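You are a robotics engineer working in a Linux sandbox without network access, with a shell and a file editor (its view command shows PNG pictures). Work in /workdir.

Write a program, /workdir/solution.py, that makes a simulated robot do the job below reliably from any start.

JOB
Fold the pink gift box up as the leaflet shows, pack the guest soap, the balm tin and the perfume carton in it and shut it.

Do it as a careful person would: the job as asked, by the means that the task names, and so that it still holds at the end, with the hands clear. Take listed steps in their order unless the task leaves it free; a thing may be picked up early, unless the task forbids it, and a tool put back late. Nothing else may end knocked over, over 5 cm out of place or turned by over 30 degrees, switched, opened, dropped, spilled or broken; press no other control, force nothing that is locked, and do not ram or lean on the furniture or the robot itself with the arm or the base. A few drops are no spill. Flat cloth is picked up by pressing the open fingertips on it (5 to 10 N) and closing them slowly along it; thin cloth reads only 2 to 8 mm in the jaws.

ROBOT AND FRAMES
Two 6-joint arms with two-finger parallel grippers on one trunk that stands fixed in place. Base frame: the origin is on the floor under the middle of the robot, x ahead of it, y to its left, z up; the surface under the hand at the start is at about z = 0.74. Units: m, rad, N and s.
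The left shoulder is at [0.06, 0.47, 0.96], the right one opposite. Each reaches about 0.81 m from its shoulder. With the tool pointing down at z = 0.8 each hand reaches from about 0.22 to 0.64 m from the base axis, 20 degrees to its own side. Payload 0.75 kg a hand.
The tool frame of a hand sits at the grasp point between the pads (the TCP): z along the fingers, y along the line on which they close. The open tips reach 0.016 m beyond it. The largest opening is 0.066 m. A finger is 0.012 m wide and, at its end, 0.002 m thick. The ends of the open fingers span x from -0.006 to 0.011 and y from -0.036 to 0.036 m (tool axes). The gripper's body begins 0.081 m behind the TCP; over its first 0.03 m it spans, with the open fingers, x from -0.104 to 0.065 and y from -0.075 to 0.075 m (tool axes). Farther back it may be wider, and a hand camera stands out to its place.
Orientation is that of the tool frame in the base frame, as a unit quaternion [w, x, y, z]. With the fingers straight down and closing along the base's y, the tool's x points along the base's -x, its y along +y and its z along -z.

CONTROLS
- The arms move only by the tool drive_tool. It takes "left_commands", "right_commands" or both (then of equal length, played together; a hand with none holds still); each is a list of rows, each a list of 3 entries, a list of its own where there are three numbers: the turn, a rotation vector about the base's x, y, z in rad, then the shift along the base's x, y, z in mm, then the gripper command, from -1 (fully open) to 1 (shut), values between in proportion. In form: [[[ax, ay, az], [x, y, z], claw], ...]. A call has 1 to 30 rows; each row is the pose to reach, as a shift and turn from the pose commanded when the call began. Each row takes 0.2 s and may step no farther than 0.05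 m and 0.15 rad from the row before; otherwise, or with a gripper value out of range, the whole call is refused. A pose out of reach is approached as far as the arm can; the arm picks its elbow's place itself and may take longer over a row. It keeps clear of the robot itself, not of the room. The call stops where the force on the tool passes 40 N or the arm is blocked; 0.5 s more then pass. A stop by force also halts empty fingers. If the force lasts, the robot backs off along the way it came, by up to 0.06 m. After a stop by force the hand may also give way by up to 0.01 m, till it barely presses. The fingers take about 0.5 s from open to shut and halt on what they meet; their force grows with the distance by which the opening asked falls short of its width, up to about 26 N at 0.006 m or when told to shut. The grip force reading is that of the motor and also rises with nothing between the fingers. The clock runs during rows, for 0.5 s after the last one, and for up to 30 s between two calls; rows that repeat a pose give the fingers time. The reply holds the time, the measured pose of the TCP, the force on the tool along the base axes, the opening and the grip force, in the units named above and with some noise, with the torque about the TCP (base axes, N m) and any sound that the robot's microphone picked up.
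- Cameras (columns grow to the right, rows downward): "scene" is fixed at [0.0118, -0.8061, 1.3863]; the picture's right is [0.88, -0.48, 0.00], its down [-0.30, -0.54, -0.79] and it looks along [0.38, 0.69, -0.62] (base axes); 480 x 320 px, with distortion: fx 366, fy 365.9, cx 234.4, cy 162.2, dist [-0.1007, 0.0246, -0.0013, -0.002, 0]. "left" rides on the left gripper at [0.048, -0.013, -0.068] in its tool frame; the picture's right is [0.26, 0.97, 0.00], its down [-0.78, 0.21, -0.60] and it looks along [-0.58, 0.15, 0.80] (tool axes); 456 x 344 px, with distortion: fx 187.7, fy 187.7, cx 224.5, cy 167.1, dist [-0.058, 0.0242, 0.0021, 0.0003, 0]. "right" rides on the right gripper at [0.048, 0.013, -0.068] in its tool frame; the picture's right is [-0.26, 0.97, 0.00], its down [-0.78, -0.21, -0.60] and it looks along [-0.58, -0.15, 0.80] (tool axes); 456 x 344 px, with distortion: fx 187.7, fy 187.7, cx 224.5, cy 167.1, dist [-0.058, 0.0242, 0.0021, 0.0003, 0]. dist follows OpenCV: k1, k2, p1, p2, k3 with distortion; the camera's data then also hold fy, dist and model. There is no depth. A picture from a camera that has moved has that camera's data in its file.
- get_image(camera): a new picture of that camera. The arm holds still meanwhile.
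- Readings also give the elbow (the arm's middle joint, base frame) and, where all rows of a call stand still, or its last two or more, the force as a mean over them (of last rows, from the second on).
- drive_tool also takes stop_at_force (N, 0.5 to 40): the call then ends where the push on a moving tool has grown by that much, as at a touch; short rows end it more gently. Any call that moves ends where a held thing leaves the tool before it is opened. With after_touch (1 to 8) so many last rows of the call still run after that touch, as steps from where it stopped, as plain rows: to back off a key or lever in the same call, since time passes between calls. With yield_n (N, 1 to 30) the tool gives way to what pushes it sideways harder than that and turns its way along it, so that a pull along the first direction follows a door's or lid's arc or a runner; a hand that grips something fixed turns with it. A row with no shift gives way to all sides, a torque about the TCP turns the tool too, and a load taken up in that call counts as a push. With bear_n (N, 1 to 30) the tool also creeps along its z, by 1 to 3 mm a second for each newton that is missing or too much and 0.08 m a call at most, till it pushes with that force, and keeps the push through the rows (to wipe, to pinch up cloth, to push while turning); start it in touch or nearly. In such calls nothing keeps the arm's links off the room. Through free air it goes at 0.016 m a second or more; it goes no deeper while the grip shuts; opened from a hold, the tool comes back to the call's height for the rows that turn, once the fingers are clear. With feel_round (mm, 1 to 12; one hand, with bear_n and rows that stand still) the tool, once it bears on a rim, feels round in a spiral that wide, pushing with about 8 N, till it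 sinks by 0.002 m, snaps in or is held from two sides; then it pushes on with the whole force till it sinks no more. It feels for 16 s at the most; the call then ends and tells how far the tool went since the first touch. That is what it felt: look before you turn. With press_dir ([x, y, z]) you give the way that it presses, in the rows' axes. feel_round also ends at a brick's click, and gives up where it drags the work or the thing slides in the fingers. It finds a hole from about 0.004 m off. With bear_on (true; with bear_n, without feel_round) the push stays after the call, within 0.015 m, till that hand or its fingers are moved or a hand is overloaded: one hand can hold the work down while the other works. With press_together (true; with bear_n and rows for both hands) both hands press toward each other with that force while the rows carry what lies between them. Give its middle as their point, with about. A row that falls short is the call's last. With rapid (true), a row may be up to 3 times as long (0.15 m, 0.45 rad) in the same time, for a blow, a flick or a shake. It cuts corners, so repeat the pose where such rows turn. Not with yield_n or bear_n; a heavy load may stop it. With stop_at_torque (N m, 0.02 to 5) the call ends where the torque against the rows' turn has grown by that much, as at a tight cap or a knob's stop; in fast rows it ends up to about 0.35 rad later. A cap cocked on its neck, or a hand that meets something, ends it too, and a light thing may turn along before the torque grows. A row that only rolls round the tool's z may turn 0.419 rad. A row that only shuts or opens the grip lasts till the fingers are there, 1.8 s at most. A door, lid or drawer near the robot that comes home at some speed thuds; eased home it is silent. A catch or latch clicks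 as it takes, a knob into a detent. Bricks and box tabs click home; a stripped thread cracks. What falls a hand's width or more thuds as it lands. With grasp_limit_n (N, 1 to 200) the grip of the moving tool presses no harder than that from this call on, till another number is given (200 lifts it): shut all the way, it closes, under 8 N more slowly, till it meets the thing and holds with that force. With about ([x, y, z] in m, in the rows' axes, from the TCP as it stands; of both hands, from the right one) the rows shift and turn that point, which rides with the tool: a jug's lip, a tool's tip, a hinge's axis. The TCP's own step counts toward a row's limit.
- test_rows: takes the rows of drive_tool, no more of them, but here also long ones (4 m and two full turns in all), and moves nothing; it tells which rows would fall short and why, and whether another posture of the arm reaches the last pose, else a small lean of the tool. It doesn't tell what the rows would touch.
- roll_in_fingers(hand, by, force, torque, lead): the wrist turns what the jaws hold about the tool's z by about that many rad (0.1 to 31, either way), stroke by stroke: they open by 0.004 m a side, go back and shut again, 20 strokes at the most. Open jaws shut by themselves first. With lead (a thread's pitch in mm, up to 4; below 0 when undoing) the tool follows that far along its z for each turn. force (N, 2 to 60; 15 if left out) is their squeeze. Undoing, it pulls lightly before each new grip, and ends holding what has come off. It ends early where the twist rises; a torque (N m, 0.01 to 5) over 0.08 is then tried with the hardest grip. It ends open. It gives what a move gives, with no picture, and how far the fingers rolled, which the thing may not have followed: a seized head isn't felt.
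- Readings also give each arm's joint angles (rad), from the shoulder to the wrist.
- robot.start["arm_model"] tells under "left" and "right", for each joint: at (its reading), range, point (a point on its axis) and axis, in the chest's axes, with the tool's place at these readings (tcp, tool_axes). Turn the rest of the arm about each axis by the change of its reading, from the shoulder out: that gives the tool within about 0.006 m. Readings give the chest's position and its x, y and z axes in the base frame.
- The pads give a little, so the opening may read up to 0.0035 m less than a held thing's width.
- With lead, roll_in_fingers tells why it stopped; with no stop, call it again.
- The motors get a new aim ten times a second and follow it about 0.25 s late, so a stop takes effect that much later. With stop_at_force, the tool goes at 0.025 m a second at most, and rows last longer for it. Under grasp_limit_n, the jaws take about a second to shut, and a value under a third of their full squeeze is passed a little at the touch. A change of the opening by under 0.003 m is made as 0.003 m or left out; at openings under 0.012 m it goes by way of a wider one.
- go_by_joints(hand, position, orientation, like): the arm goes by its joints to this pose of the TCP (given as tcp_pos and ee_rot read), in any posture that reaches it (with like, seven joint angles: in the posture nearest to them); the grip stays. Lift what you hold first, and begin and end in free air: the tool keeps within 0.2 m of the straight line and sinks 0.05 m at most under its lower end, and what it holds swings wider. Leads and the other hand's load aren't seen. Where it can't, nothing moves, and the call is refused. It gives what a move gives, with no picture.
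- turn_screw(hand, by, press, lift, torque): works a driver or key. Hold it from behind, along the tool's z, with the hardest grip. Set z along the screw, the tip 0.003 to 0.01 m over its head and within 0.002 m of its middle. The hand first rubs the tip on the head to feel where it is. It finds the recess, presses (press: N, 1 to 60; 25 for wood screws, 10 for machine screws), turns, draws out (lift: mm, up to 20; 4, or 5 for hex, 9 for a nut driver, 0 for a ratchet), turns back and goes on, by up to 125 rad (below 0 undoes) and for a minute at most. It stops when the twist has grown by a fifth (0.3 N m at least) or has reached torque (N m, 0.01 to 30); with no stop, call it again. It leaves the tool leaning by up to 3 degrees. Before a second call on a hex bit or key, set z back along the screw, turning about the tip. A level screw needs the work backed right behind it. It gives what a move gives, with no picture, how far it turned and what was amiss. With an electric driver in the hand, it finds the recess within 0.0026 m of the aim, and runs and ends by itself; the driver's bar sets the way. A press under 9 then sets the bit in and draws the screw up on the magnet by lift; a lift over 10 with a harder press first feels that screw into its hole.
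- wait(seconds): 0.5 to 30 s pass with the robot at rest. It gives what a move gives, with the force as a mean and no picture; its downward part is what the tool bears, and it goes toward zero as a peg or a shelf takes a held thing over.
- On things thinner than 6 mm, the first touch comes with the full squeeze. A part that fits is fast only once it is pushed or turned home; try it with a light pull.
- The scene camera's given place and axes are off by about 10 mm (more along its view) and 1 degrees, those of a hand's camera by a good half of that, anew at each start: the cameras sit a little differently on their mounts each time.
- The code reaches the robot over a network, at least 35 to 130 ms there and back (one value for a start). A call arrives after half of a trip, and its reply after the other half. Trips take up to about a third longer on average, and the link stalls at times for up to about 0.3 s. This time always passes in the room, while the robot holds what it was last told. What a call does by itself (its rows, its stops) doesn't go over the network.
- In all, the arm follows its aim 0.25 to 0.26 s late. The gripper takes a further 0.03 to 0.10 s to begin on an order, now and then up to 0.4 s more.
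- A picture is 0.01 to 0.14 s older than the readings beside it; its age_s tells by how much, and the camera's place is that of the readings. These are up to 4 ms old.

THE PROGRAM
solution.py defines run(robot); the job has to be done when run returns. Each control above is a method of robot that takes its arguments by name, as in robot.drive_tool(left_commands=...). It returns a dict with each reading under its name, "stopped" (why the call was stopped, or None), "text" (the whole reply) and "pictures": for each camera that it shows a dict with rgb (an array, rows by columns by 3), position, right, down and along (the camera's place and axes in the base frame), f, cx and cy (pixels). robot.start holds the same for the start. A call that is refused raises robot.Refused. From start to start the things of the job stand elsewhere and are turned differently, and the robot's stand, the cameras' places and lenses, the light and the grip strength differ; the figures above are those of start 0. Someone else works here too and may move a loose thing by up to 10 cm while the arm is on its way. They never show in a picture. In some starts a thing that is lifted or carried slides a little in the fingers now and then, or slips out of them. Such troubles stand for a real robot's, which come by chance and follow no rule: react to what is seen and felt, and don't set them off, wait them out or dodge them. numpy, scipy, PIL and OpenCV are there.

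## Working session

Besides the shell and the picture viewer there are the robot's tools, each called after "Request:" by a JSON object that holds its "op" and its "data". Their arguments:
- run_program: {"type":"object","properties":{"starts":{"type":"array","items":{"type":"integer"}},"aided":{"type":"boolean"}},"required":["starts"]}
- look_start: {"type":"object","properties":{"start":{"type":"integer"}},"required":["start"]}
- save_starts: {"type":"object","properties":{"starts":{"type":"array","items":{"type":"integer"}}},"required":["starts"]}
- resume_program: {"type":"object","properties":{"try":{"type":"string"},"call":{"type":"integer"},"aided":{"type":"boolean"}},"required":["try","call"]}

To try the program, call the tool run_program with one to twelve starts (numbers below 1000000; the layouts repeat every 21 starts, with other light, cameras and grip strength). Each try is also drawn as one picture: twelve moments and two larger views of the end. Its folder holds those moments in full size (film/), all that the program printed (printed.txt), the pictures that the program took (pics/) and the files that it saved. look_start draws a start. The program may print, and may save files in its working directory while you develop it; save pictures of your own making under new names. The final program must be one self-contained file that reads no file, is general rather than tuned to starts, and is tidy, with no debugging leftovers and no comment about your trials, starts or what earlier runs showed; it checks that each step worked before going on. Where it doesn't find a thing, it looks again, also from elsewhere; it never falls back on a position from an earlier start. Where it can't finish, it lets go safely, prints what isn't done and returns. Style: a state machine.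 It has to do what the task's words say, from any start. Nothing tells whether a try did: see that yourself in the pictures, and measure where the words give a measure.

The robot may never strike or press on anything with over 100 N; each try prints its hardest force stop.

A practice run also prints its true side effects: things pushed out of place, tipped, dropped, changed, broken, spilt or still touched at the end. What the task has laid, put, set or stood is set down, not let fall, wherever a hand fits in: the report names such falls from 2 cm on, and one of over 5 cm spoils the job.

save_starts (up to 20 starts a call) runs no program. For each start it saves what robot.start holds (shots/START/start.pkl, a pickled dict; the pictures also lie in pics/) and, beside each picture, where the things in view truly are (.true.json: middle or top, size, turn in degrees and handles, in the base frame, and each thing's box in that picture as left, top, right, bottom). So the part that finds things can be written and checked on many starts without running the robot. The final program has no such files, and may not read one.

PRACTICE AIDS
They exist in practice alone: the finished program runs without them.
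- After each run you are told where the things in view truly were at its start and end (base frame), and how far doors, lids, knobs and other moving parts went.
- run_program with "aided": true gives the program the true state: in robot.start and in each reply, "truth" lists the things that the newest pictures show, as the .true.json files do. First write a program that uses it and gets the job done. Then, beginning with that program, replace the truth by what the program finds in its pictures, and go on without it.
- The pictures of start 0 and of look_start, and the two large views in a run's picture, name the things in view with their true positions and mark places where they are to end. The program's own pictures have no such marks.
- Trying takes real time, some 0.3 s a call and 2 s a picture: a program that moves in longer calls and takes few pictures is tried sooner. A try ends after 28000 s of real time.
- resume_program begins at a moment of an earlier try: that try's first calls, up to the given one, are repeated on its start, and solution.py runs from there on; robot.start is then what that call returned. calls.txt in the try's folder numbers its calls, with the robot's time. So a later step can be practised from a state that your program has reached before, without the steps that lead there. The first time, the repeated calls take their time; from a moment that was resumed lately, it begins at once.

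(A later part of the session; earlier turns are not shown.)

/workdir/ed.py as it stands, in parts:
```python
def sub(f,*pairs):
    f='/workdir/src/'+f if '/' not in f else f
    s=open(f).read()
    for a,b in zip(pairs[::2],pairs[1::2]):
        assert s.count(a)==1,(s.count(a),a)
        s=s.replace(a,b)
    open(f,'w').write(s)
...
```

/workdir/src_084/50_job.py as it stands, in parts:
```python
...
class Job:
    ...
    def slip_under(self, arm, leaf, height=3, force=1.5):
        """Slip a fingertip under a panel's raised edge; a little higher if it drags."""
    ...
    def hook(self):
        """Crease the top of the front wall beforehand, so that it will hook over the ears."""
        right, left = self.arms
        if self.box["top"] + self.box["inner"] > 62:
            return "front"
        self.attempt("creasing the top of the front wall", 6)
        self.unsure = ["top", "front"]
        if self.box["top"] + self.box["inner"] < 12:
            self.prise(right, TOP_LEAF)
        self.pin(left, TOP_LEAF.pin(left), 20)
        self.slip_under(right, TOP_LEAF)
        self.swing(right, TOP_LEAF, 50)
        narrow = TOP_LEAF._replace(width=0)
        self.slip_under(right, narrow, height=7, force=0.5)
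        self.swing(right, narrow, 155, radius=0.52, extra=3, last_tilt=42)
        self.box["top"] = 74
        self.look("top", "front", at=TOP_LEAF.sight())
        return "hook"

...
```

```bash
cd /workdir && grep -A1 "^TOP_LEAF" src_078/45_poses.py; for d in runs/084_start* runs/079_start{1013,1053,1110,1067} runs/078_start1127; do echo "$(basename $d) $(awk '/\] [0-9.]+ hook/{p=1} /\] [0-9.]+ front/{p=0} p' $d/detail.txt | grep -E 'lever|slip_under|swing' | grep -oE '(top|inner)=.*' | sed -E 's/ ?(fe|s|be).=[0-9]+//g; s/top=/t/; s/ ?inner=/i/' | tr '\n' ' ')"; done; awk '/\] [0-9.]+ hook/{p=1} /\] [0-9.]+ front/{p=0} p' runs/079_start1013/detail.txt | grep -E 'pin|lever|slip_under|swing' | cut -c1-100 | tail -16
```

```text
TOP_LEAF = Leaf("top", (0, TOP_Y), 44.7, azimuth=90, width=50, hold=(0, -70, 44),
                levers=((1, 22), (8, 28)))
084_start1002 t14i13 t1i1 t24i15 t8i1 t12i3 t23i11 t34 t12i0 t7i-3 t9 t25i8 t142i2 t73 
084_start1012 t14i13 t1i1 t24i15 t8i1 t11i3 t21i10 t34i12 t12i0 t8i-2 t10 t24i7 t140i3 t72 
084_start1026 t13i13 t1i1 t23i15 t8i1 t10i3 t22i11 t36 t14i0 t10i-2 t39i13 t138i4 t72i2 
084_start1053 t10i16 t0i2 t18i16 t4i3 t7i5 t16i13 t29i15 t10i3 t6i0 t30i16 t136i5 t71 
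084_start1110 t14i13 t1i1 t24i14 t8i1 t23i13 t8i1 t31i14 t12i1 t26i9 t33i12 t12i0 t8i-2 t11i0 t24i8 t135i3 t70 
084_start1121 t14i13 t1i1 t24i15 t9i1 t11 t22i10 t32i12 t12i0 t7i-2 t9 t22i7 t140i2 t73 
084_start1124 t14i14 t1i1 t24i14 t8i1 t11i3 t21i10 t33i12 t12i0 t7i-2 t9 t23i7 t140i1 t72 
084_start1132 t14i13 t1i1 t23i14 t8i1 t12i4 t22i11 t35 t13i0 t8i-2 t10 t37i13 t139i2 t72 
084_start129 t13i13 t1i1 t23i15 t8i1 t10i3 t20i10 t34i12 t12i0 t8i-2 t10 t26i8 t140i1 t73 
079_start1013 t9i18 t0i5 t16i23 t3i8 t6i10 t14i18 t23i22 t6i7 t4 t19i22 t114i30 t58i18 
079_start1053 t4i22 t0i7 t15i27 t1i10 t3i12 t11i20 t21i25 t5i9 t23i35 t112 t57i21 
079_start1110 t6i21 t0i6 t15i24 t2i8 t12i18 t22i22 t6i7 t21i24 t121i22 t61i16 
079_start1067 t9i18 t0i4 t14i20 t0i6 t4i9 t13i17 t26i19 t8i6 t34i24 t132i9 t68 
078_start1127 t7i20 t0i6 t15i27 t1i9 t3i11 t11i20 t21i25 t6i9 t22i31 t112i35 t58i22 
.244 lever:1818 r[7.7 -121.7 26.2] e[5.2 1.9 2.4] w51.9 | @=(385,-10,1) top=0 inner=5
.245 lever:1805 r[2. -122.1 1.6] e[-0.5 -2. 1.5] w58.9 |
.246 lever:1807 r[3.6 -118.8 1. ] e[1.1 -2.2 0.7] w49.3 | @=(386,-8,1)
.247 lever:1814 r[4.2 -114.3 14. ] e[1.7 -0.2 -0.6] w44.4 | @=(386,-9,1) top=16 inner=23
.248 lever:1818 r[4.8 -121.9 24.9] e[2.3 -1.2 0.8] w58.6 | @=(386,-7,2) top=3 inner=8
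.254 pin:1503 l[3.4 -71.4 5.5] e[0.9 -1.4 1.1] w0.0 | @=(386,-8,2)
.255 slip_under:1826 r[4.5 -136.6 31.9] e[2. -1.4 0.5] w49.6 |
.256 slip_under:1828 r[3.5 -112.7 20.2] e[1. 0.5 1. ] w49.9 | top=6 inner=10
.257 swing:1839 r[4.9 -107.8 30.8] e[2.4 -1.1 -0.6] w50.2 | top=14 inner=18
.258 swing:1841 r[3.9 -102.6 37.9] e[1.4 -2.5 -2.7] w50.2 | top=23 inner=22
.259 swing:1842 r[2.9 -132.3 88.3] e[0.4 0.9 1.9] w49.6 | top=6 inner=7
.260 slip_under:1826 r[3.9 -154.8 16.6] e[1.4 -1. 2. ] w0.0 |
.261 slip_under:1828 r[3.9 -138.8 2.1] e[1.4 -7. -0.4] w0.0 | top=4
.262 swing:1839 r[11.5 -126.2 20.2] e[9. -16.3 -0.4] w0.0 | @=(388,-3,4) top=19 inner=22
.263 swing:1841 r[7.1 -79.6 16.8] e[4.6 -2.8 4. ] w0.0 | top=114 inner=30 fe+=84 fe-=84
.264 swing:1842 r[3.8 -150.2 70.1] e[1.3 1.6 0.4] w0.0 | top=58 inner=18 fe+=74 fe-=76
```

```bash
cd /workdir && python3 - <<'E'
from ed import *
sub('50_job.py','self.slip_under(right, narrow, height=7, force=0.5)','self.slip_under(right, narrow)')
E
./mk.sh src/*.py && cp solution.py sol_085.py && rm -rf src_085 && cp -r src src_085; awk 'length>100' solution.py; python3 -m pyflakes solution.py 2>&1 | head; cat src/00_head.py; sed -n 1,94p src/10_arm.py
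```

```text
python3.13: No module named pyflakes
"""Fold a flat gift box, pack three gifts in it and shut it, with two arms.

Lengths are in mm, forces in N and angles in degrees, except joint angles (rad).
The world frame is the robot's base frame raised to the table top. The box frame has
its origin under the middle of the box's floor, x along the long side and y toward the lid.
"""
from collections import Counter, namedtuple
from contextlib import suppress
from itertools import product
from typing import NamedTuple

import cv2
import numpy as np
from numpy.linalg import norm
from scipy.ndimage import map_coordinates
from scipy.spatial import ConvexHull, cKDTree
from scipy.spatial.transform import Rotation


class Trouble(Exception):
    """A step went wrong; it can be tried again after a new look."""


class GiveUp(Exception):
    """The job can't be finished."""


# ---------------------------------------------------------------- geometry

def V(*values):
    return np.array(values, float)


ZERO, UP = V(0, 0, 0), V(0, 0, 1)
TABLE = V(0, 0, 740)


def cs(degrees):
    """Cosine and sine."""
    return np.cos(np.radians(degrees)), np.sin(np.radians(degrees))


def wrap(degrees, period=360):
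    return (degrees + period / 2) % period - period / 2


def unit(v):
    return v / (norm(v, axis=-1, keepdims=True) + 1e-9)


def about(axis, radians):
    """Rotation matrices about the x (0), y (1) or z (2) axis."""
    i, j = (axis + 1) % 3, (axis + 2) % 3
    R = np.zeros(np.shape(radians) + (3, 3))
    R[..., axis, axis] = 1
    R[..., i, i] = R[..., j, j] = np.cos(radians)
    R[..., j, i] = np.sin(radians)
    R[..., i, j] = -R[..., j, i]
    return R


def Ry(degrees):
    return about(1, np.radians(degrees))


def Rz(degrees):
    return about(2, np.radians(degrees))


def rot(vector):
    """The matrix of a rotation vector."""
    return cv2.Rodrigues(np.asarray(vector, float))[0]


def rotvec(R):
    return Rotation.from_matrix(R).as_rotvec()


def aim(azimuth, tilt, roll=0):
    """Tool axes with the fingers tilted from straight down toward an azimuth."""
    return Rz(azimuth) @ Ry(180 - tilt) @ Rz(roll)


def placed(points, place):
    """Points of a thing in the world when it stands at (x, y, yaw); place may be many."""
    place = np.asarray(place, float)
    return points @ Rz(-place[..., 2]) + (place * V(1, 1, 0))[..., None, :]


class Pose(NamedTuple):
    """A hand's position, axes, opening and the force that its fingertips exert."""
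    p: np.ndarray
    R: np.ndarray
    width: float = 0
    force: np.ndarray = ZERO

    def at(self, place):
        """This pose, given in the frame of a thing, when the thing stands at (x, y, yaw)."""
        place = np.asarray(place, float)
        R = Rz(place[..., 2])
        return Pose(R @ self.p + place * V(1, 1, 0), R @ self.R, self.width, R @ self.force)

    def shifted(self, shift):
        return self._replace(p=self.p + shift)

    def raised(self, height):
        return self.shifted(height * UP)

    def opened(self, width):
        return self._replace(width=width)

    def pushing(self, x=0, y=0, z=0):
        return self._replace(force=V(x, y, z))


# ---------------------------------------------------------------- arms

UPPER_ARM, FOREARM, HAND = 305.9, 300.0, 199.7
ELBOW_CRANK = V(0, 0.196, -0.196, 0, 0, 0)
JOINT_RANGE = V((-3.0, -1.6, 0.1, -3.0, 0.12, -3.0), (3.0, 1.39, 2.85, 3.0, 2.18, 3.0))
STIFFNESS = V(50, 280, 280, 60, 120, 25) * 1000        # N mm per rad
# How far each joint must be commanded past its aim when it moves down or up.
LAG = V((-3, -33, -16, -4, -5, -4), (3, -4.5, 0, 4, 4, 4)) / 1000
FULL_OPEN, JAW_STEP = 66, 3.1
TIP = 16.5      # from the tool's point to the fingertips
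SLIP = "the held thing left the tool"

Row = namedtuple("Row", "joints width force")
Order = namedtuple("Order", "joints width row")


class Arm:
    """Kinematics, calibration and commanded state of one arm."""

    def __init__(self, name, start):
        self.name = name
        self.side = side = 1 if name == "right" else -1
        self.shoulder = V(60, -470 * side, 960) - TABLE
        self.sign = V(side, 1, 1, side, 1, side)
        self.offset = np.zeros(6)               # true joint angles less their readings
        self.mount_error = np.zeros(6)          # the camera's turn and shift on the hand
        w, x, y, z = start[name + "_ee_rot"]
        R = Rotation.from_quat([x, y, z, w]).as_matrix()
        eye, axes = camera_pose(start["pictures"][name])
        self.mount = R.T @ (eye + TABLE - 1000 * V(*start[name + "_tcp_pos"])), R.T @ axes
        self.read(start)
        self.jaws = self.width
        self.restart(self.joints)

    def read(self, reply):
        if self.name + "_width" in reply:
            angles = np.delete(reply[self.name + "_joint angles"], 2)
            self.joints = angles * self.sign + ELBOW_CRANK
            self.width = 1000 * reply[self.name + "_width"]

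    def restart(self, joints):
        """Take these angles as the commanded ones."""
        self.row = Row(joints, self.jaws, ZERO)
        self.sent, self.lag = joints, np.zeros(6)

    def chain(self, q):
        """Elbow, wrist, tool position, tool axes and joint axes at the angles q."""
        q = np.moveaxis(q, -1, 0)
        upper = about(2, q[0]) @ about(1, q[1])
        fore = upper @ about(1, q[2]) @ about(2, q[3])
        R = fore @ about(1, q[4]) @ about(2, q[5])
        elbow = self.shoulder + UPPER_ARM * upper[..., 2]
        wrist = elbow + FOREARM * fore[..., 2]
        axes = UP, upper[..., 1], upper[..., 1], fore[..., 2], fore[..., 1], R[..., 2]
        return elbow, wrist, wrist + HAND * R[..., 2], R, axes

    def nominal(self, joints):
        """The tool's position and axes at these angles."""
        return self.chain(joints)[2:4]

    def pose(self):
        """Where the hand truly is."""
        return Pose(*self.nominal(self.joints + self.offset), self.width)

    def goal(self):
        """Where the hand was last told to be, without the force."""
        return Pose(*self.nominal(self.row.joints + self.offset), self.row.width)

    def eye_in_hand(self, error):
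        return self.mount[0] + error[3:], rot(np.radians(error[:3])) @ self.mount[1]

    def eye(self, joints):
        """True place and axes of the hand's camera at these readings."""
        p, R = self.nominal(joints + self.offset)
        eye, axes = self.eye_in_hand(self.mount_error)
        return p + R @ eye, R @ axes

    def solve(self, p, R):
        """Readings at which the tool truly has this pose, and their room (rad) to the limits."""
        x, y, z = np.moveaxis(p - HAND * R[..., 2] - self.shoulder, -1, 0)
        c = (x * x + y * y + z * z - UPPER_ARM ** 2 - FOREARM ** 2) / (2 * UPPER_ARM * FOREARM)
        waist, elbow = np.arctan2(y, x), np.arccos(np.clip(c, -1, 1))
        shoulder = np.arctan2(np.hypot(x, y), z) - np.arctan2(
            FOREARM * np.sin(elbow), UPPER_ARM + FOREARM * np.cos(elbow))
        M = about(1, -shoulder - elbow) @ about(2, -waist) @ R
        q = np.stack([waist, shoulder, elbow, np.arctan2(M[..., 1, 2], M[..., 0, 2]),
                      np.arccos(np.clip(M[..., 2, 2], -1, 1)),
                      np.arctan2(M[..., 2, 1], -M[..., 2, 0])], -1) - self.offset
        room = np.minimum(q - JOINT_RANGE[0], JOINT_RANGE[1] - q).min(-1)
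        return q, np.minimum(room, 0.99 - c)

    def loaded(self, row):
        """The joint aims at which the soft joints exert the row's force."""
        elbow, wrist, p, R, axes = self.chain(row.joints + self.offset)
```

Request:
{"op": "run_program", "data": {"starts": [212,213,214,215,216,217,218,219,220,221,222,223]}}

```text
start 212: the program ran to its end; ended at 983 s after 496 calls; force stops 0; side effects: none; picture: runs/085_start212/film.png
truly, at the start (base frame, m): pink gift box middle [0.441, 0.003, 0.741], turned 124.0 degrees; guest soap middle [0.304, 0.18, 0.749], turned -79.0 degrees; pink gift box inside top [0.44, 0.002, 0.743], turned 124.0 degrees; balm tin middle [0.49, 0.268, 0.749], turned 35.0 degrees; perfume carton middle [0.381, -0.351, 0.75], turned -114.0 degrees; pink gift box lid middle [0.317, -0.08, 0.741], turned to -0.0 degrees (shut 90.0, open 0.0); pink gift box back wall middle [0.377, -0.04, 0.741], turned to -0.0 degrees (shut 90.0, open 0.0); pink gift box lid flap middle [0.261, -0.118, 0.741], turned to 0.0 degrees (shut 90.0, open 0.0); pink gift box left lid wing middle [0.369, -0.162, 0.741], turned to 0.0 degrees (shut 90.0, open 0.0); pink gift box right lid wing middle [0.261, -0.001, 0.741], turned to 0.0 degrees (shut 90.0, open 0.0); pink gift box left back ear middle [0.437, -0.129, 0.741], turned to 0.0 degrees (shut 90.0, open 0.0); pink gift box right back ear middle [0.318, 0.049, 0.741], turned to 0.0 degrees (shut 90.0, open 0.0); pink gift box right side middle [0.381, 0.092, 0.741], turned to 0.0 degrees (shut 90.0, open 0.0); pink gift box left side middle [0.501, -0.086, 0.741], turned to 0.0 degrees (shut 90.0, open 0.0); pink gift box right front ear middle [0.447, 0.136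, 0.741], turned to -0.0 degrees (shut 90.0, open 0.0); pink gift box front wall middle [0.505, 0.046, 0.741], turned to -0.0 degrees (shut 90.0, open 0.0)
truly, at the end (base frame, m): pink gift box inside top [0.387, -0.037, 0.743], turned 0.0 degrees; pink gift box wall top middle [0.386, -0.092, 0.782], turned to 95.0 degrees (shut 90.0, open 0.0); pink gift box left front ear middle [0.325, -0.092, 0.762], turned to 89.5 degrees (shut 90.0, open 0.0); pink gift box front wall middle [0.386, -0.096, 0.762], turned to 89.3 degrees (shut 90.0, open 0.0); pink gift box inner wall middle [0.386, -0.089, 0.762], turned to 83.9 degrees (shut 90.0, open 0.0); pink gift box left side middle [0.3, -0.038, 0.762], turned to 89.8 degrees (shut 90.0, open 0.0); pink gift box left lid wing middle [0.305, -0.033, 0.765], turned to 90.5 degrees (shut 90.0, open 0.0); pink gift box lid middle [0.387, -0.032, 0.78], turned to 95.8 degrees (shut 90.0, open 0.0)
truly, parts that move: pink gift box lid turns from 90 (shut) to 0 (open) degrees: -0 at the start, -2 to 96.1 on the way, 95.8 at the end; pink gift box back wall turns from 90 (shut) to 0 (open) degrees: -0 at the start, -0.7 to 90.7 on the way, 87.1 at the end; pink gift box lid flap turns from 90 (shut) to 0 (open) degrees: 0 at the start, 0 to 116.3 on the way, 83.5 at the end; pink gift box left lid wing turns from 90 (shut) to 0 (open) degrees: 0 at the start, 0 to 172 on the way, 90.5 at the end; pink gift box right lid wing turns from 90 (shut) to 0 (open) degrees: 0 at the start, 0 to 172 on the way, 90 at the end; pink gift box left back ear turns from 90 (shut) to 0 (open) degrees: 0 at the start, -3.8 to 172 on the way, 89.3 at the end; pink gift box right back ear turns from 90 (shut) to 0 (open) degrees: 0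 at the start, -4.6 to 172 on the way, 89.3 at the end; pink gift box right side turns from 90 (shut) to 0 (open) degrees: 0 at the start, 0 to 137.7 on the way, 90 at the end
The box is folded, packed and shut.

start 213: the program ran to its end; ended at 968 s after 481 calls; force stops 0; side effects: none; picture: runs/085_start213/film.png
truly, at the start (base frame, m): pink gift box middle [0.411, -0.049, 0.741], turned 107.0 degrees; guest soap middle [0.396, 0.135, 0.749], turned -68.0 degrees; pink gift box inside top [0.41, -0.05, 0.743], turned 107.0 degrees; balm tin middle [0.52, 0.209, 0.749], turned 92.0 degrees; perfume carton middle [0.378, -0.267, 0.75], turned -158.0 degrees; pink gift box right side middle [0.379, 0.053, 0.741], turned to 0.0 degrees (shut 90.0, open 0.0); pink gift box right back ear middle [0.306, 0.03, 0.741], turned to 0.0 degrees (shut 90.0, open 0.0); pink gift box right front ear middle [0.455, 0.076, 0.741], turned to -0.0 degrees (shut 90.0, open 0.0); pink gift box back wall middle [0.338, -0.073, 0.741], turned to -0.0 degrees (shut 90.0, open 0.0); pink gift box lid middle [0.269, -0.094, 0.741], turned to -0.0 degrees (shut 90.0, open 0.0); pink gift box left back ear middle [0.371, -0.174, 0.741], turned to 0.0 degrees (shut 90.0, open 0.0); pink gift box left lid wing middle [0.296, -0.187, 0.741], turned to 0.0 degrees (shut 90.0, open 0.0); pink gift box right lid wing middle [0.238, -0.003, 0.741], turned to 0.0 degrees (shut 90.0, open 0.0); pink gift box lid flap middle [0.205, -0.114, 0.741], turned to 0.0 degrees (shut 90.0, open 0.0); pink gift box left side middle [0.444, -0.152, 0.741], turned to 0.0 degrees (shut 90.0, open 0.0); pink gift box front wall middle [0.485, -0.026, 0.741], turned to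 -0.0 degrees (shut 90.0, open 0.0)
truly, at the end (base frame, m): pink gift box inside top [0.388, -0.032, 0.743], turned -1.0 degrees; pink gift box wall top middle [0.388, -0.087, 0.782], turned to 95.0 degrees (shut 90.0, open 0.0); pink gift box front wall middle [0.388, -0.091, 0.762], turned to 89.3 degrees (shut 90.0, open 0.0); pink gift box inner wall middle [0.388, -0.084, 0.762], turned to 84.0 degrees (shut 90.0, open 0.0); pink gift box left side middle [0.302, -0.033, 0.762], turned to 89.9 degrees (shut 90.0, open 0.0); pink gift box left lid wing middle [0.307, -0.028, 0.765], turned to 91.7 degrees (shut 90.0, open 0.0); pink gift box lid middle [0.389, -0.027, 0.78], turned to 95.8 degrees (shut 90.0, open 0.0)
truly, parts that move: pink gift box right side turns from 90 (shut) to 0 (open) degrees: 0 at the start, 0 to 138.3 on the way, 90.5 at the end; pink gift box right back ear turns from 90 (shut) to 0 (open) degrees: 0 at the start, -5.8 to 172 on the way, 91.6 at the end; pink gift box right front ear turns from 90 (shut) to 0 (open) degrees: -0 at the start, -5.8 to 143.3 on the way, 89.5 at the end; pink gift box back wall turns from 90 (shut) to 0 (open) degrees: -0 at the start, -0.8 to 91.1 on the way, 87.4 at the end; pink gift box lid turns from 90 (shut) to 0 (open) degrees: -0 at the start, -1.9 to 96.1 on the way, 95.8 at the end; pink gift box left back ear turns from 90 (shut) to 0 (open) degrees: 0 at the start, -7.2 to 172 on the way, 91.4 at the end; pink gift box left lid wing turns from 90 (shut) to 0 (open) degrees: 0 at the start, 0 to 172 on the way, 91.7 at the end; pink gift box right lid wing turns from 90 (shut) to 0 (open) degrees: 0 at the start, 0 to 172 on the way, 91.4 at the end
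The box is folded, packed and shut.

start 214: the program ran to its end; ended at 1066 s after 514 calls; force stops 0; side effects: none; picture: runs/085_start214/film.png
truly, at the start (base frame, m): pink gift box middle [0.335, -0.02, 0.741], turned -82.0 degrees; guest soap middle [0.371, 0.145, 0.749], turned 83.0 degrees; pink gift box inside top [0.337, -0.02, 0.743], turned -82.0 degrees; balm tin middle [0.466, 0.21, 0.749], turned -129.0 degrees; perfume carton middle [0.295, -0.228, 0.75], turned -50.0 degrees; pink gift box right side middle [0.351, -0.126, 0.741], turned to 0.0 degrees (shut 90.0, open 0.0); pink gift box right front ear middle [0.273, -0.137, 0.741], turned to -0.0 degrees (shut 90.0, open 0.0); pink gift box left back ear middle [0.395, 0.097, 0.741], turned to 0.0 degrees (shut 90.0, open 0.0); pink gift box left side middle [0.32, 0.086, 0.741], turned to 0.0 degrees (shut 90.0, open 0.0); pink gift box left lid wing middle [0.471, 0.098, 0.741], turned to 0.0 degrees (shut 90.0, open 0.0); pink gift box right back ear middle [0.427, -0.114, 0.741], turned to 0.0 degrees (shut 90.0, open 0.0); pink gift box front wall middle [0.259, -0.031, 0.741], turned to -0.0 degrees (shut 90.0, open 0.0); pink gift box wall top middle [0.235, -0.035, 0.741], turned to -0.0 degrees (shut 90.0, open 0.0); pink gift box inner wall middle [0.212, -0.038, 0.741], turned to 0.0 degrees (shut 90.0, open 0.0); pink gift box back wall middle [0.412, -0.009, 0.741], turned to -0.0 degrees (shut 90.0, open 0.0); pink gift box left front ear middle [0.242, 0.074, 0.741], turned to -0.0 degrees (shut 90.0, open 0.0)
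truly, at the end (base frame, m): pink gift box inside top [0.371, -0.014, 0.743], turned 0.0 degrees; pink gift box wall top middle [0.371, -0.069, 0.782], turned to 95.1 degrees (shut 90.0, open 0.0); pink gift box front wall middle [0.371, -0.072, 0.762], turned to 89.3 degrees (shut 90.0, open 0.0); pink gift box inner wall middle [0.371, -0.065, 0.762], turned to 83.9 degrees (shut 90.0, open 0.0); pink gift box back wall middle [0.371, 0.042, 0.762], turned to 87.2 degrees (shut 90.0, open 0.0); pink gift box left side middle [0.284, -0.016, 0.762], turned to 90.1 degrees (shut 90.0, open 0.0); pink gift box left lid wing middle [0.289, -0.01, 0.764], turned to 90.8 degrees (shut 90.0, open 0.0); pink gift box lid middle [0.371, -0.008, 0.779], turned to 96.3 degrees (shut 90.0, open 0.0)
truly, parts that move: pink gift box right side turns from 90 (shut) to 0 (open) degrees: 0 at the start, 0 to 139.2 on the way, 89.8 at the end; pink gift box right front ear turns from 90 (shut) to 0 (open) degrees: -0 at the start, -7.2 to 147.4 on the way, 89.5 at the end; pink gift box left back ear turns from 90 (shut) to 0 (open) degrees: 0 at the start, -5.8 to 172 on the way, 89.3 at the end; pink gift box left side turns from 90 (shut) to 0 (open) degrees: 0 at the start, 0 to 138.4 on the way, 90.1 at the end; pink gift box left lid wing turns from 90 (shut) to 0 (open) degrees: 0 at the start, 0 to 172 on the way, 90.8 at the end; pink gift box right back ear turns from 90 (shut) to 0 (open) degrees: 0 at the start, -7.2 to 172 on the way, 89.3 at the end; pink gift box front wall turns from 90 (shut) to 0 (open) degrees: -0 at the start, -0.1 to 90.5 on the way, 89.3 at the end; pink gift box wall top turns from 90 (shut) to 0 (open) degrees: -0 at the start, -0 to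 142.5 on the way, 95.1 at the end
Trouble at 'pack': stopped in row 7 (right hand): the held thing left the tool; the commanded pose is now the measured one
Trouble at 'pack': the perfume carton isn't in the fingers
The box is folded, packed and shut.

start 215: the program ran to its end; ended at 1028 s after 513 calls; force stops 0; side effects: none; picture: runs/085_start215/film.png
truly, at the start (base frame, m): pink gift box middle [0.309, -0.066, 0.741], turned -108.0 degrees; guest soap middle [0.419, 0.157, 0.749], turned -12.0 degrees; pink gift box inside top [0.311, -0.067, 0.743], turned -108.0 degrees; balm tin middle [0.328, 0.148, 0.749], turned 69.0 degrees; perfume carton middle [0.537, -0.248, 0.75], turned -30.0 degrees; pink gift box left front ear middle [0.267, 0.06, 0.741], turned to -0.0 degrees (shut 90.0, open 0.0); pink gift box left side middle [0.342, 0.036, 0.741], turned to 0.0 degrees (shut 90.0, open 0.0); pink gift box left back ear middle [0.415, 0.012, 0.741], turned to 0.0 degrees (shut 90.0, open 0.0); pink gift box right side middle [0.277, -0.168, 0.741], turned to 0.0 degrees (shut 90.0, open 0.0); pink gift box right back ear middle [0.35, -0.191, 0.741], turned to 0.0 degrees (shut 90.0, open 0.0); pink gift box front wall middle [0.236, -0.043, 0.741], turned to -0.0 degrees (shut 90.0, open 0.0); pink gift box back wall middle [0.383, -0.09, 0.741], turned to -0.0 degrees (shut 90.0, open 0.0); pink gift box wall top middle [0.213, -0.035, 0.741], turned to -0.0 degrees (shut 90.0, open 0.0); pink gift box right front ear middle [0.201, -0.144, 0.741], turned to -0.0 degrees (shut 90.0, open 0.0); pink gift box right lid wing middle [0.424, -0.205, 0.741], turned to 0.0 degrees (shut 90.0, open 0.0); pink gift box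 inner wall middle [0.19, -0.028, 0.741], turned to -0.0 degrees (shut 90.0, open 0.0)
truly, at the end (base frame, m): pink gift box inside top [0.37, -0.015, 0.743], turned 1.0 degrees; pink gift box wall top middle [0.371, -0.071, 0.782], turned to 95.1 degrees (shut 90.0, open 0.0); pink gift box front wall middle [0.371, -0.074, 0.762], turned to 89.3 degrees (shut 90.0, open 0.0); pink gift box inner wall middle [0.371, -0.067, 0.762], turned to 83.9 degrees (shut 90.0, open 0.0); pink gift box lid flap middle [0.371, -0.062, 0.76], turned to 83.1 degrees (shut 90.0, open 0.0); pink gift box left side middle [0.284, -0.019, 0.762], turned to 89.8 degrees (shut 90.0, open 0.0); pink gift box left lid wing middle [0.289, -0.013, 0.764], turned to 91.1 degrees (shut 90.0, open 0.0); pink gift box back wall middle [0.369, 0.041, 0.762], turned to 87.2 degrees (shut 90.0, open 0.0); pink gift box lid middle [0.37, -0.01, 0.779], turned to 96.2 degrees (shut 90.0, open 0.0)
truly, parts that move: pink gift box left front ear turns from 90 (shut) to 0 (open) degrees: -0 at the start, -5.7 to 144.4 on the way, 89.5 at the end; pink gift box left side turns from 90 (shut) to 0 (open) degrees: 0 at the start, 0 to 138.3 on the way, 89.8 at the end; pink gift box left back ear turns from 90 (shut) to 0 (open) degrees: 0 at the start, -5.7 to 172 on the way, 89.8 at the end; pink gift box right side turns from 90 (shut) to 0 (open) degrees: 0 at the start, 0 to 137.4 on the way, 90.3 at the end; pink gift box right back ear turns from 90 (shut) to 0 (open) degrees: 0 at the start, -4.5 to 172 on the way, 90.2 at the end; pink gift box front wall turns from 90 (shut) to 0 (open) degrees: -0 at the start, -0.1 to 90.5 on the way, 89.3 at the end; pink gift box back wall turns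 from 90 (shut) to 0 (open) degrees: -0 at the start, -0.8 to 90.9 on the way, 87.2 at the end; pink gift box wall top turns from 90 (shut) to 0 (open) degrees: -0 at the start, -0 to 142.4 on the way, 95.1 at the end
Trouble at 'clear': stopped in row 9 (left hand): the held thing left the tool; the commanded pose is now the measured one
The box is folded, packed and shut.

start 216: the program ran to its end; ended at 1008 s after 498 calls; force stops 0; side effects: none; picture: runs/085_start216/film.png
truly, at the start (base frame, m): pink gift box middle [0.341, -0.109, 0.741], turned -76.0 degrees; guest soap middle [0.434, 0.21, 0.749], turned -133.0 degrees; pink gift box inside top [0.342, -0.109, 0.743], turned -76.0 degrees; balm tin middle [0.296, 0.112, 0.749], turned -87.0 degrees; perfume carton middle [0.32, -0.297, 0.75], turned -170.0 degrees; pink gift box right side middle [0.366, -0.213, 0.741], turned to 0.0 degrees (shut 90.0, open 0.0); pink gift box right back ear middle [0.441, -0.195, 0.741], turned to 0.0 degrees (shut 90.0, open 0.0); pink gift box right front ear middle [0.29, -0.232, 0.741], turned to -0.0 degrees (shut 90.0, open 0.0); pink gift box left back ear middle [0.39, 0.013, 0.741], turned to 0.0 degrees (shut 90.0, open 0.0); pink gift box left side middle [0.315, -0.005, 0.741], turned to 0.0 degrees (shut 90.0, open 0.0); pink gift box right lid wing middle [0.511, -0.167, 0.741], turned to 0.0 degrees (shut 90.0, open 0.0); pink gift box back wall middle [0.416, -0.091, 0.741], turned to -0.0 degrees (shut 90.0, open 0.0); pink gift box left lid wing middle [0.465, 0.021, 0.741], turned to 0.0 degrees (shut 90.0, open 0.0); pink gift box front wall middle [0.266, -0.128, 0.741], turned to -0.0 degrees (shut 90.0,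 open 0.0); pink gift box left front ear middle [0.239, -0.024, 0.741], turned to -0.0 degrees (shut 90.0, open 0.0); pink gift box wall top middle [0.243, -0.133, 0.741], turned to -0.0 degrees (shut 90.0, open 0.0)
truly, at the end (base frame, m): pink gift box inside top [0.387, -0.043, 0.743], turned 1.0 degrees; pink gift box wall top middle [0.388, -0.098, 0.782], turned to 95.0 degrees (shut 90.0, open 0.0); pink gift box front wall middle [0.388, -0.101, 0.762], turned to 89.3 degrees (shut 90.0, open 0.0); pink gift box inner wall middle [0.387, -0.094, 0.762], turned to 83.9 degrees (shut 90.0, open 0.0); pink gift box lid flap middle [0.387, -0.089, 0.76], turned to 83.2 degrees (shut 90.0, open 0.0); pink gift box left side middle [0.3, -0.045, 0.762], turned to 89.8 degrees (shut 90.0, open 0.0); pink gift box left lid wing middle [0.305, -0.04, 0.765], turned to 90.7 degrees (shut 90.0, open 0.0); pink gift box lid middle [0.387, -0.037, 0.779], turned to 96.1 degrees (shut 90.0, open 0.0)
truly, parts that move: pink gift box right side turns from 90 (shut) to 0 (open) degrees: 0 at the start, 0 to 137.9 on the way, 91.1 at the end; pink gift box right back ear turns from 90 (shut) to 0 (open) degrees: 0 at the start, -5 to 172 on the way, 89.8 at the end; pink gift box right front ear turns from 90 (shut) to 0 (open) degrees: -0 at the start, -5 to 144.1 on the way, 89.5 at the end; pink gift box left back ear turns from 90 (shut) to 0 (open) degrees: 0 at the start, -5.8 to 172 on the way, 89.3 at the end; pink gift box left side turns from 90 (shut) to 0 (open) degrees: 0 at the start, 0 to 138.4 on the way, 89.8 at the end; pink gift box right lid wing turns from 90 (shut) to 0 (open) degrees: 0 at the start, 0 to 172 on the way, 90.9 at the end; pink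 gift box back wall turns from 90 (shut) to 0 (open) degrees: -0 at the start, -0.8 to 91 on the way, 87.2 at the end; pink gift box left lid wing turns from 90 (shut) to 0 (open) degrees: 0 at the start, 0 to 172 on the way, 90.7 at the end
The box is folded, packed and shut.

start 217: the program ran to its end; ended at 983 s after 487 calls; force stops 0; side effects: none; picture: runs/085_start217/film.png
truly, at the start (base frame, m): pink gift box middle [0.358, -0.003, 0.741], turned -103.0 degrees; guest soap middle [0.498, 0.285, 0.749], turned 79.0 degrees; pink gift box inside top [0.36, -0.003, 0.743], turned -103.0 degrees; balm tin middle [0.397, 0.256, 0.749], turned 164.0 degrees; perfume carton middle [0.476, -0.241, 0.75], turned -8.0 degrees; pink gift box right side middle [0.335, -0.108, 0.741], turned to 0.0 degrees (shut 90.0, open 0.0); pink gift box right front ear middle [0.258, -0.09, 0.741], turned to -0.0 degrees (shut 90.0, open 0.0); pink gift box right back ear middle [0.41, -0.124, 0.741], turned to 0.0 degrees (shut 90.0, open 0.0); pink gift box front wall middle [0.283, 0.014, 0.741], turned to -0.0 degrees (shut 90.0, open 0.0); pink gift box back wall middle [0.434, -0.02, 0.741], turned to -0.0 degrees (shut 90.0, open 0.0); pink gift box right lid wing middle [0.485, -0.131, 0.741], turned to 0.0 degrees (shut 90.0, open 0.0); pink gift box wall top middle [0.26, 0.019, 0.741], turned to -0.0 degrees (shut 90.0, open 0.0); pink gift box inner wall middle [0.237, 0.024, 0.741], turned to 0.0 degrees (shut 90.0, open 0.0); pink gift box lid middle [0.504, -0.036, 0.741], turned to -0.0 degrees (shut 90.0, open 0.0); pink gift box left front ear middle [0.305, 0.119, 0.741], turned to -0.0 degrees (shut 90.0, open 0.0);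 pink gift box left side middle [0.382, 0.102, 0.741], turned to 0.0 degrees (shut 90.0, open 0.0)
truly, at the end (base frame, m): pink gift box inside top [0.376, -0.019, 0.743], turned 0.0 degrees; pink gift box wall top middle [0.375, -0.074, 0.782], turned to 94.9 degrees (shut 90.0, open 0.0); pink gift box front wall middle [0.375, -0.077, 0.762], turned to 89.3 degrees (shut 90.0, open 0.0); pink gift box inner wall middle [0.375, -0.07, 0.762], turned to 84.0 degrees (shut 90.0, open 0.0); pink gift box lid flap middle [0.376, -0.066, 0.76], turned to 83.0 degrees (shut 90.0, open 0.0); pink gift box back wall middle [0.376, 0.037, 0.762], turned to 87.2 degrees (shut 90.0, open 0.0); pink gift box left side middle [0.289, -0.02, 0.762], turned to 89.8 degrees (shut 90.0, open 0.0); pink gift box left lid wing middle [0.294, -0.014, 0.764], turned to 90.7 degrees (shut 90.0, open 0.0); pink gift box lid middle [0.376, -0.013, 0.779], turned to 96.3 degrees (shut 90.0, open 0.0)
truly, parts that move: pink gift box right side turns from 90 (shut) to 0 (open) degrees: 0 at the start, 0 to 138.5 on the way, 89.8 at the end; pink gift box right front ear turns from 90 (shut) to 0 (open) degrees: -0 at the start, -6.1 to 145.4 on the way, 89.5 at the end; pink gift box right back ear turns from 90 (shut) to 0 (open) degrees: 0 at the start, -6.1 to 172 on the way, 89.4 at the end; pink gift box front wall turns from 90 (shut) to 0 (open) degrees: -0 at the start, -0.1 to 90.4 on the way, 89.3 at the end; pink gift box back wall turns from 90 (shut) to 0 (open) degrees: -0 at the start, -0.7 to 91 on the way, 87.2 at the end; pink gift box right lid wing turns from 90 (shut) to 0 (open) degrees: 0 at the start, 0 to 172 on the way, 90.5 at the end; pink gift box wall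 top turns from 90 (shut) to 0 (open) degrees: -0 at the start, -0 to 138.8 on the way, 94.9 at the end; pink gift box inner wall turns from 90 (shut) to 0 (open) degrees: 0 at the start, -1.6 to 107.2 on the way, 84 at the end
Trouble at 'pack': the guest soap isn't in the fingers
The box is folded, packed and shut.

start 218: the program ran to its end; ended at 947 s after 470 calls; force stops 0; side effects: none; picture: runs/085_start218/film.png
truly, at the start (base frame, m): pink gift box middle [0.401, -0.005, 0.741], turned -50.0 degrees; guest soap middle [0.307, 0.181, 0.749], turned -173.0 degrees; pink gift box inside top [0.402, -0.004, 0.743], turned -50.0 degrees; balm tin middle [0.448, 0.268, 0.749], turned 65.0 degrees; perfume carton middle [0.517, -0.375, 0.75], turned -164.0 degrees; pink gift box right front ear middle [0.409, -0.138, 0.741], turned to -0.0 degrees (shut 90.0, open 0.0); pink gift box inner wall middle [0.305, -0.085, 0.741], turned to 0.0 degrees (shut 90.0, open 0.0); pink gift box wall top middle [0.323, -0.07, 0.741], turned to -0.0 degrees (shut 90.0, open 0.0); pink gift box front wall middle [0.341, -0.055, 0.741], turned to -0.0 degrees (shut 90.0, open 0.0); pink gift box right side middle [0.469, -0.088, 0.741], turned to 0.0 degrees (shut 90.0, open 0.0); pink gift box right back ear middle [0.528, -0.038, 0.741], turned to 0.0 degrees (shut 90.0, open 0.0); pink gift box left back ear middle [0.391, 0.126, 0.741], turned to 0.0 degrees (shut 90.0, open 0.0); pink gift box left side middle [0.332, 0.077, 0.741], turned to 0.0 degrees (shut 90.0, open 0.0); pink gift box left front ear middle [0.271, 0.026, 0.741], turned to -0.0 degrees (shut 90.0, open 0.0); pink gift box back wall middle [0.46, 0.044, 0.741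], turned to -0.0 degrees (shut 90.0, open 0.0); pink gift box left lid wing middle [0.455, 0.166, 0.741], turned to 0.0 degrees (shut 90.0, open 0.0)
truly, at the end (base frame, m): pink gift box inside top [0.365, -0.023, 0.743], turned -1.0 degrees; pink gift box wall top middle [0.363, -0.078, 0.782], turned to 95.1 degrees (shut 90.0, open 0.0); pink gift box front wall middle [0.363, -0.082, 0.762], turned to 89.3 degrees (shut 90.0, open 0.0); pink gift box inner wall middle [0.363, -0.074, 0.762], turned to 83.9 degrees (shut 90.0, open 0.0); pink gift box lid flap middle [0.364, -0.07, 0.76], turned to 83.0 degrees (shut 90.0, open 0.0); pink gift box back wall middle [0.366, 0.033, 0.762], turned to 87.2 degrees (shut 90.0, open 0.0); pink gift box left side middle [0.278, -0.023, 0.762], turned to 89.8 degrees (shut 90.0, open 0.0); pink gift box lid middle [0.365, -0.018, 0.779], turned to 96.4 degrees (shut 90.0, open 0.0); pink gift box left lid wing middle [0.283, -0.017, 0.764], turned to 90.8 degrees (shut 90.0, open 0.0)
truly, parts that move: pink gift box right front ear turns from 90 (shut) to 0 (open) degrees: -0 at the start, -5.6 to 146.7 on the way, 89.5 at the end; pink gift box inner wall turns from 90 (shut) to 0 (open) degrees: 0 at the start, -1.1 to 105.4 on the way, 83.9 at the end; pink gift box wall top turns from 90 (shut) to 0 (open) degrees: -0 at the start, -0 to 139.2 on the way, 95.1 at the end; pink gift box front wall turns from 90 (shut) to 0 (open) degrees: -0 at the start, -0.1 to 90.5 on the way, 89.3 at the end; pink gift box right side turns from 90 (shut) to 0 (open) degrees: 0 at the start, 0 to 138.1 on the way, 89.8 at the end; pink gift box right back ear turns from 90 (shut) to 0 (open) degrees: 0 at the start, -5.6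 to 172 on the way, 89.4 at the end; pink gift box left back ear turns from 90 (shut) to 0 (open) degrees: 0 at the start, -5.8 to 172 on the way, 89.4 at the end; pink gift box left side turns from 90 (shut) to 0 (open) degrees: 0 at the start, 0 to 138.4 on the way, 89.8 at the end
The box is folded, packed and shut.

start 219: the program ran to its end; ended at 982 s after 484 calls; force stops 1, the hardest at 40 N; side effects: none; picture: runs/085_start219/film.png
truly, at the start (base frame, m): pink gift box middle [0.409, -0.014, 0.741], turned -93.0 degrees; guest soap middle [0.355, 0.165, 0.749], turned -107.0 degrees; pink gift box inside top [0.41, -0.014, 0.743], turned -93.0 degrees; balm tin middle [0.297, 0.244, 0.749], turned 177.0 degrees; perfume carton middle [0.488, -0.274, 0.75], turned 97.0 degrees; pink gift box left front ear middle [0.336, 0.097, 0.741], turned to -0.0 degrees (shut 90.0, open 0.0); pink gift box right front ear middle [0.324, -0.117, 0.741], turned to -0.0 degrees (shut 90.0, open 0.0); pink gift box left side middle [0.414, 0.093, 0.741], turned to 0.0 degrees (shut 90.0, open 0.0); pink gift box right side middle [0.403, -0.121, 0.741], turned to 0.0 degrees (shut 90.0, open 0.0); pink gift box front wall middle [0.332, -0.01, 0.741], turned to -0.0 degrees (shut 90.0, open 0.0); pink gift box wall top middle [0.308, -0.009, 0.741], turned to -0.0 degrees (shut 90.0, open 0.0); pink gift box inner wall middle [0.284, -0.007, 0.741], turned to 0.0 degrees (shut 90.0, open 0.0); pink gift box right back ear middle [0.48, -0.125, 0.741], turned to 0.0 degrees (shut 90.0, open 0.0); pink gift box left back ear middle [0.491, 0.089, 0.741], turned to 0.0 degrees (shut 90.0, open 0.0); pink gift box back wall middle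 [0.486, -0.018, 0.741], turned to -0.0 degrees (shut 90.0, open 0.0); pink gift box right lid wing middle [0.555, -0.118, 0.741], turned to 0.0 degrees (shut 90.0, open 0.0)
truly, at the end (base frame, m): pink gift box inside top [0.377, -0.015, 0.743], turned 1.0 degrees; pink gift box wall top middle [0.378, -0.07, 0.782], turned to 95.0 degrees (shut 90.0, open 0.0); pink gift box front wall middle [0.378, -0.073, 0.762], turned to 89.3 degrees (shut 90.0, open 0.0); pink gift box inner wall middle [0.378, -0.066, 0.762], turned to 84.0 degrees (shut 90.0, open 0.0); pink gift box lid flap middle [0.378, -0.062, 0.761], turned to 84.2 degrees (shut 90.0, open 0.0); pink gift box left side middle [0.29, -0.018, 0.762], turned to 89.8 degrees (shut 90.0, open 0.0); pink gift box left lid wing middle [0.295, -0.013, 0.765], turned to 91.4 degrees (shut 90.0, open 0.0); pink gift box back wall middle [0.375, 0.041, 0.762], turned to 87.6 degrees (shut 90.0, open 0.0); pink gift box lid middle [0.377, -0.01, 0.78], turned to 95.3 degrees (shut 90.0, open 0.0)
truly, parts that move: pink gift box left front ear turns from 90 (shut) to 0 (open) degrees: -0 at the start, -7.5 to 145.5 on the way, 89.5 at the end; pink gift box right front ear turns from 90 (shut) to 0 (open) degrees: -0 at the start, -6.4 to 148.8 on the way, 89.5 at the end; pink gift box left side turns from 90 (shut) to 0 (open) degrees: 0 at the start, 0 to 139 on the way, 89.8 at the end; pink gift box right side turns from 90 (shut) to 0 (open) degrees: 0 at the start, 0 to 138.7 on the way, 89.8 at the end; pink gift box front wall turns from 90 (shut) to 0 (open) degrees: -0 at the start, -0.1 to 90.5 on the way, 89.3 at the end; pink gift box wall top turns from 90 (shut) to 0 (open) degrees: -0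 at the start, -0 to 136.5 on the way, 95 at the end; pink gift box inner wall turns from 90 (shut) to 0 (open) degrees: 0 at the start, -1.9 to 105.8 on the way, 84 at the end; pink gift box right back ear turns from 90 (shut) to 0 (open) degrees: 0 at the start, -6.4 to 172 on the way, 92.6 at the end
Trouble at 'hook': stopped in row 11 (right hand): the force on the tool passed its limit at 40 N (the readings are from after the stop); the commanded pose is now the measured one
The box is folded, packed and shut.

start 220: the program ran to its end; ended at 1007 s after 491 calls; force stops 0; side effects: none; picture: runs/085_start220/film.png
truly, at the start (base frame, m): pink gift box middle [0.381, 0.038, 0.741], turned -75.0 degrees; guest soap middle [0.328, 0.26, 0.749], turned -46.0 degrees; pink gift box inside top [0.382, 0.038, 0.743], turned -75.0 degrees; balm tin middle [0.474, 0.261, 0.749], turned -102.0 degrees; perfume carton middle [0.353, -0.164, 0.75], turned -97.0 degrees; pink gift box wall top middle [0.283, 0.012, 0.741], turned to -0.0 degrees (shut 90.0, open 0.0); pink gift box inner wall middle [0.26, 0.006, 0.741], turned to 0.0 degrees (shut 90.0, open 0.0); pink gift box front wall middle [0.306, 0.018, 0.741], turned to -0.0 degrees (shut 90.0, open 0.0); pink gift box right front ear middle [0.332, -0.086, 0.741], turned to -0.0 degrees (shut 90.0, open 0.0); pink gift box right side middle [0.408, -0.066, 0.741], turned to 0.0 degrees (shut 90.0, open 0.0); pink gift box left front ear middle [0.277, 0.121, 0.741], turned to -0.0 degrees (shut 90.0, open 0.0); pink gift box left side middle [0.353, 0.141, 0.741], turned to 0.0 degrees (shut 90.0, open 0.0); pink gift box back wall middle [0.455, 0.057, 0.741], turned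 to -0.0 degrees (shut 90.0, open 0.0); pink gift box right back ear middle [0.482, -0.046, 0.741], turned to 0.0 degrees (shut 90.0, open 0.0); pink gift box left back ear middle [0.428, 0.16, 0.741], turned to 0.0 degrees (shut 90.0, open 0.0); pink gift box lid middle [0.525, 0.076, 0.741], turned to -0.0 degrees (shut 90.0, open 0.0)
truly, at the end (base frame, m): pink gift box inside top [0.376, -0.018, 0.743], turned 0.0 degrees; pink gift box wall top middle [0.376, -0.073, 0.782], turned to 95.0 degrees (shut 90.0, open 0.0); pink gift box front wall middle [0.376, -0.076, 0.762], turned to 89.3 degrees (shut 90.0, open 0.0); pink gift box inner wall middle [0.376, -0.069, 0.762], turned to 84.0 degrees (shut 90.0, open 0.0); pink gift box left side middle [0.289, -0.019, 0.762], turned to 89.9 degrees (shut 90.0, open 0.0); pink gift box left lid wing middle [0.294, -0.014, 0.765], turned to 91.5 degrees (shut 90.0, open 0.0); pink gift box lid middle [0.376, -0.012, 0.779], turned to 96.2 degrees (shut 90.0, open 0.0); pink gift box back wall middle [0.376, 0.038, 0.762], turned to 87.2 degrees (shut 90.0, open 0.0)
truly, parts that move: pink gift box wall top turns from 90 (shut) to 0 (open) degrees: -0 at the start, -0 to 139.8 on the way, 95 at the end; pink gift box inner wall turns from 90 (shut) to 0 (open) degrees: 0 at the start, -1.4 to 106.7 on the way, 84 at the end; pink gift box front wall turns from 90 (shut) to 0 (open) degrees: -0 at the start, -0.1 to 90.6 on the way, 89.3 at the end; pink gift box right front ear turns from 90 (shut) to 0 (open) degrees: -0 at the start, -7 to 144.7 on the way, 89.5 at the end; pink gift box right side turns from 90 (shut) to 0 (open) degrees: 0 at the start, 0 to 139 on the way, 90.2 at the end; pink gift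 box left front ear turns from 90 (shut) to 0 (open) degrees: -0 at the start, -7.4 to 144.7 on the way, 89.5 at the end; pink gift box left side turns from 90 (shut) to 0 (open) degrees: 0 at the start, 0 to 139.4 on the way, 89.9 at the end; pink gift box back wall turns from 90 (shut) to 0 (open) degrees: -0 at the start, -0.8 to 91.1 on the way, 87.2 at the end
Trouble at 'pack': the guest soap isn't in the fingers
The box is folded, packed and shut.

start 221: the program ran to its end; ended at 962 s after 472 calls; force stops 0; side effects: none; picture: runs/085_start221/film.png
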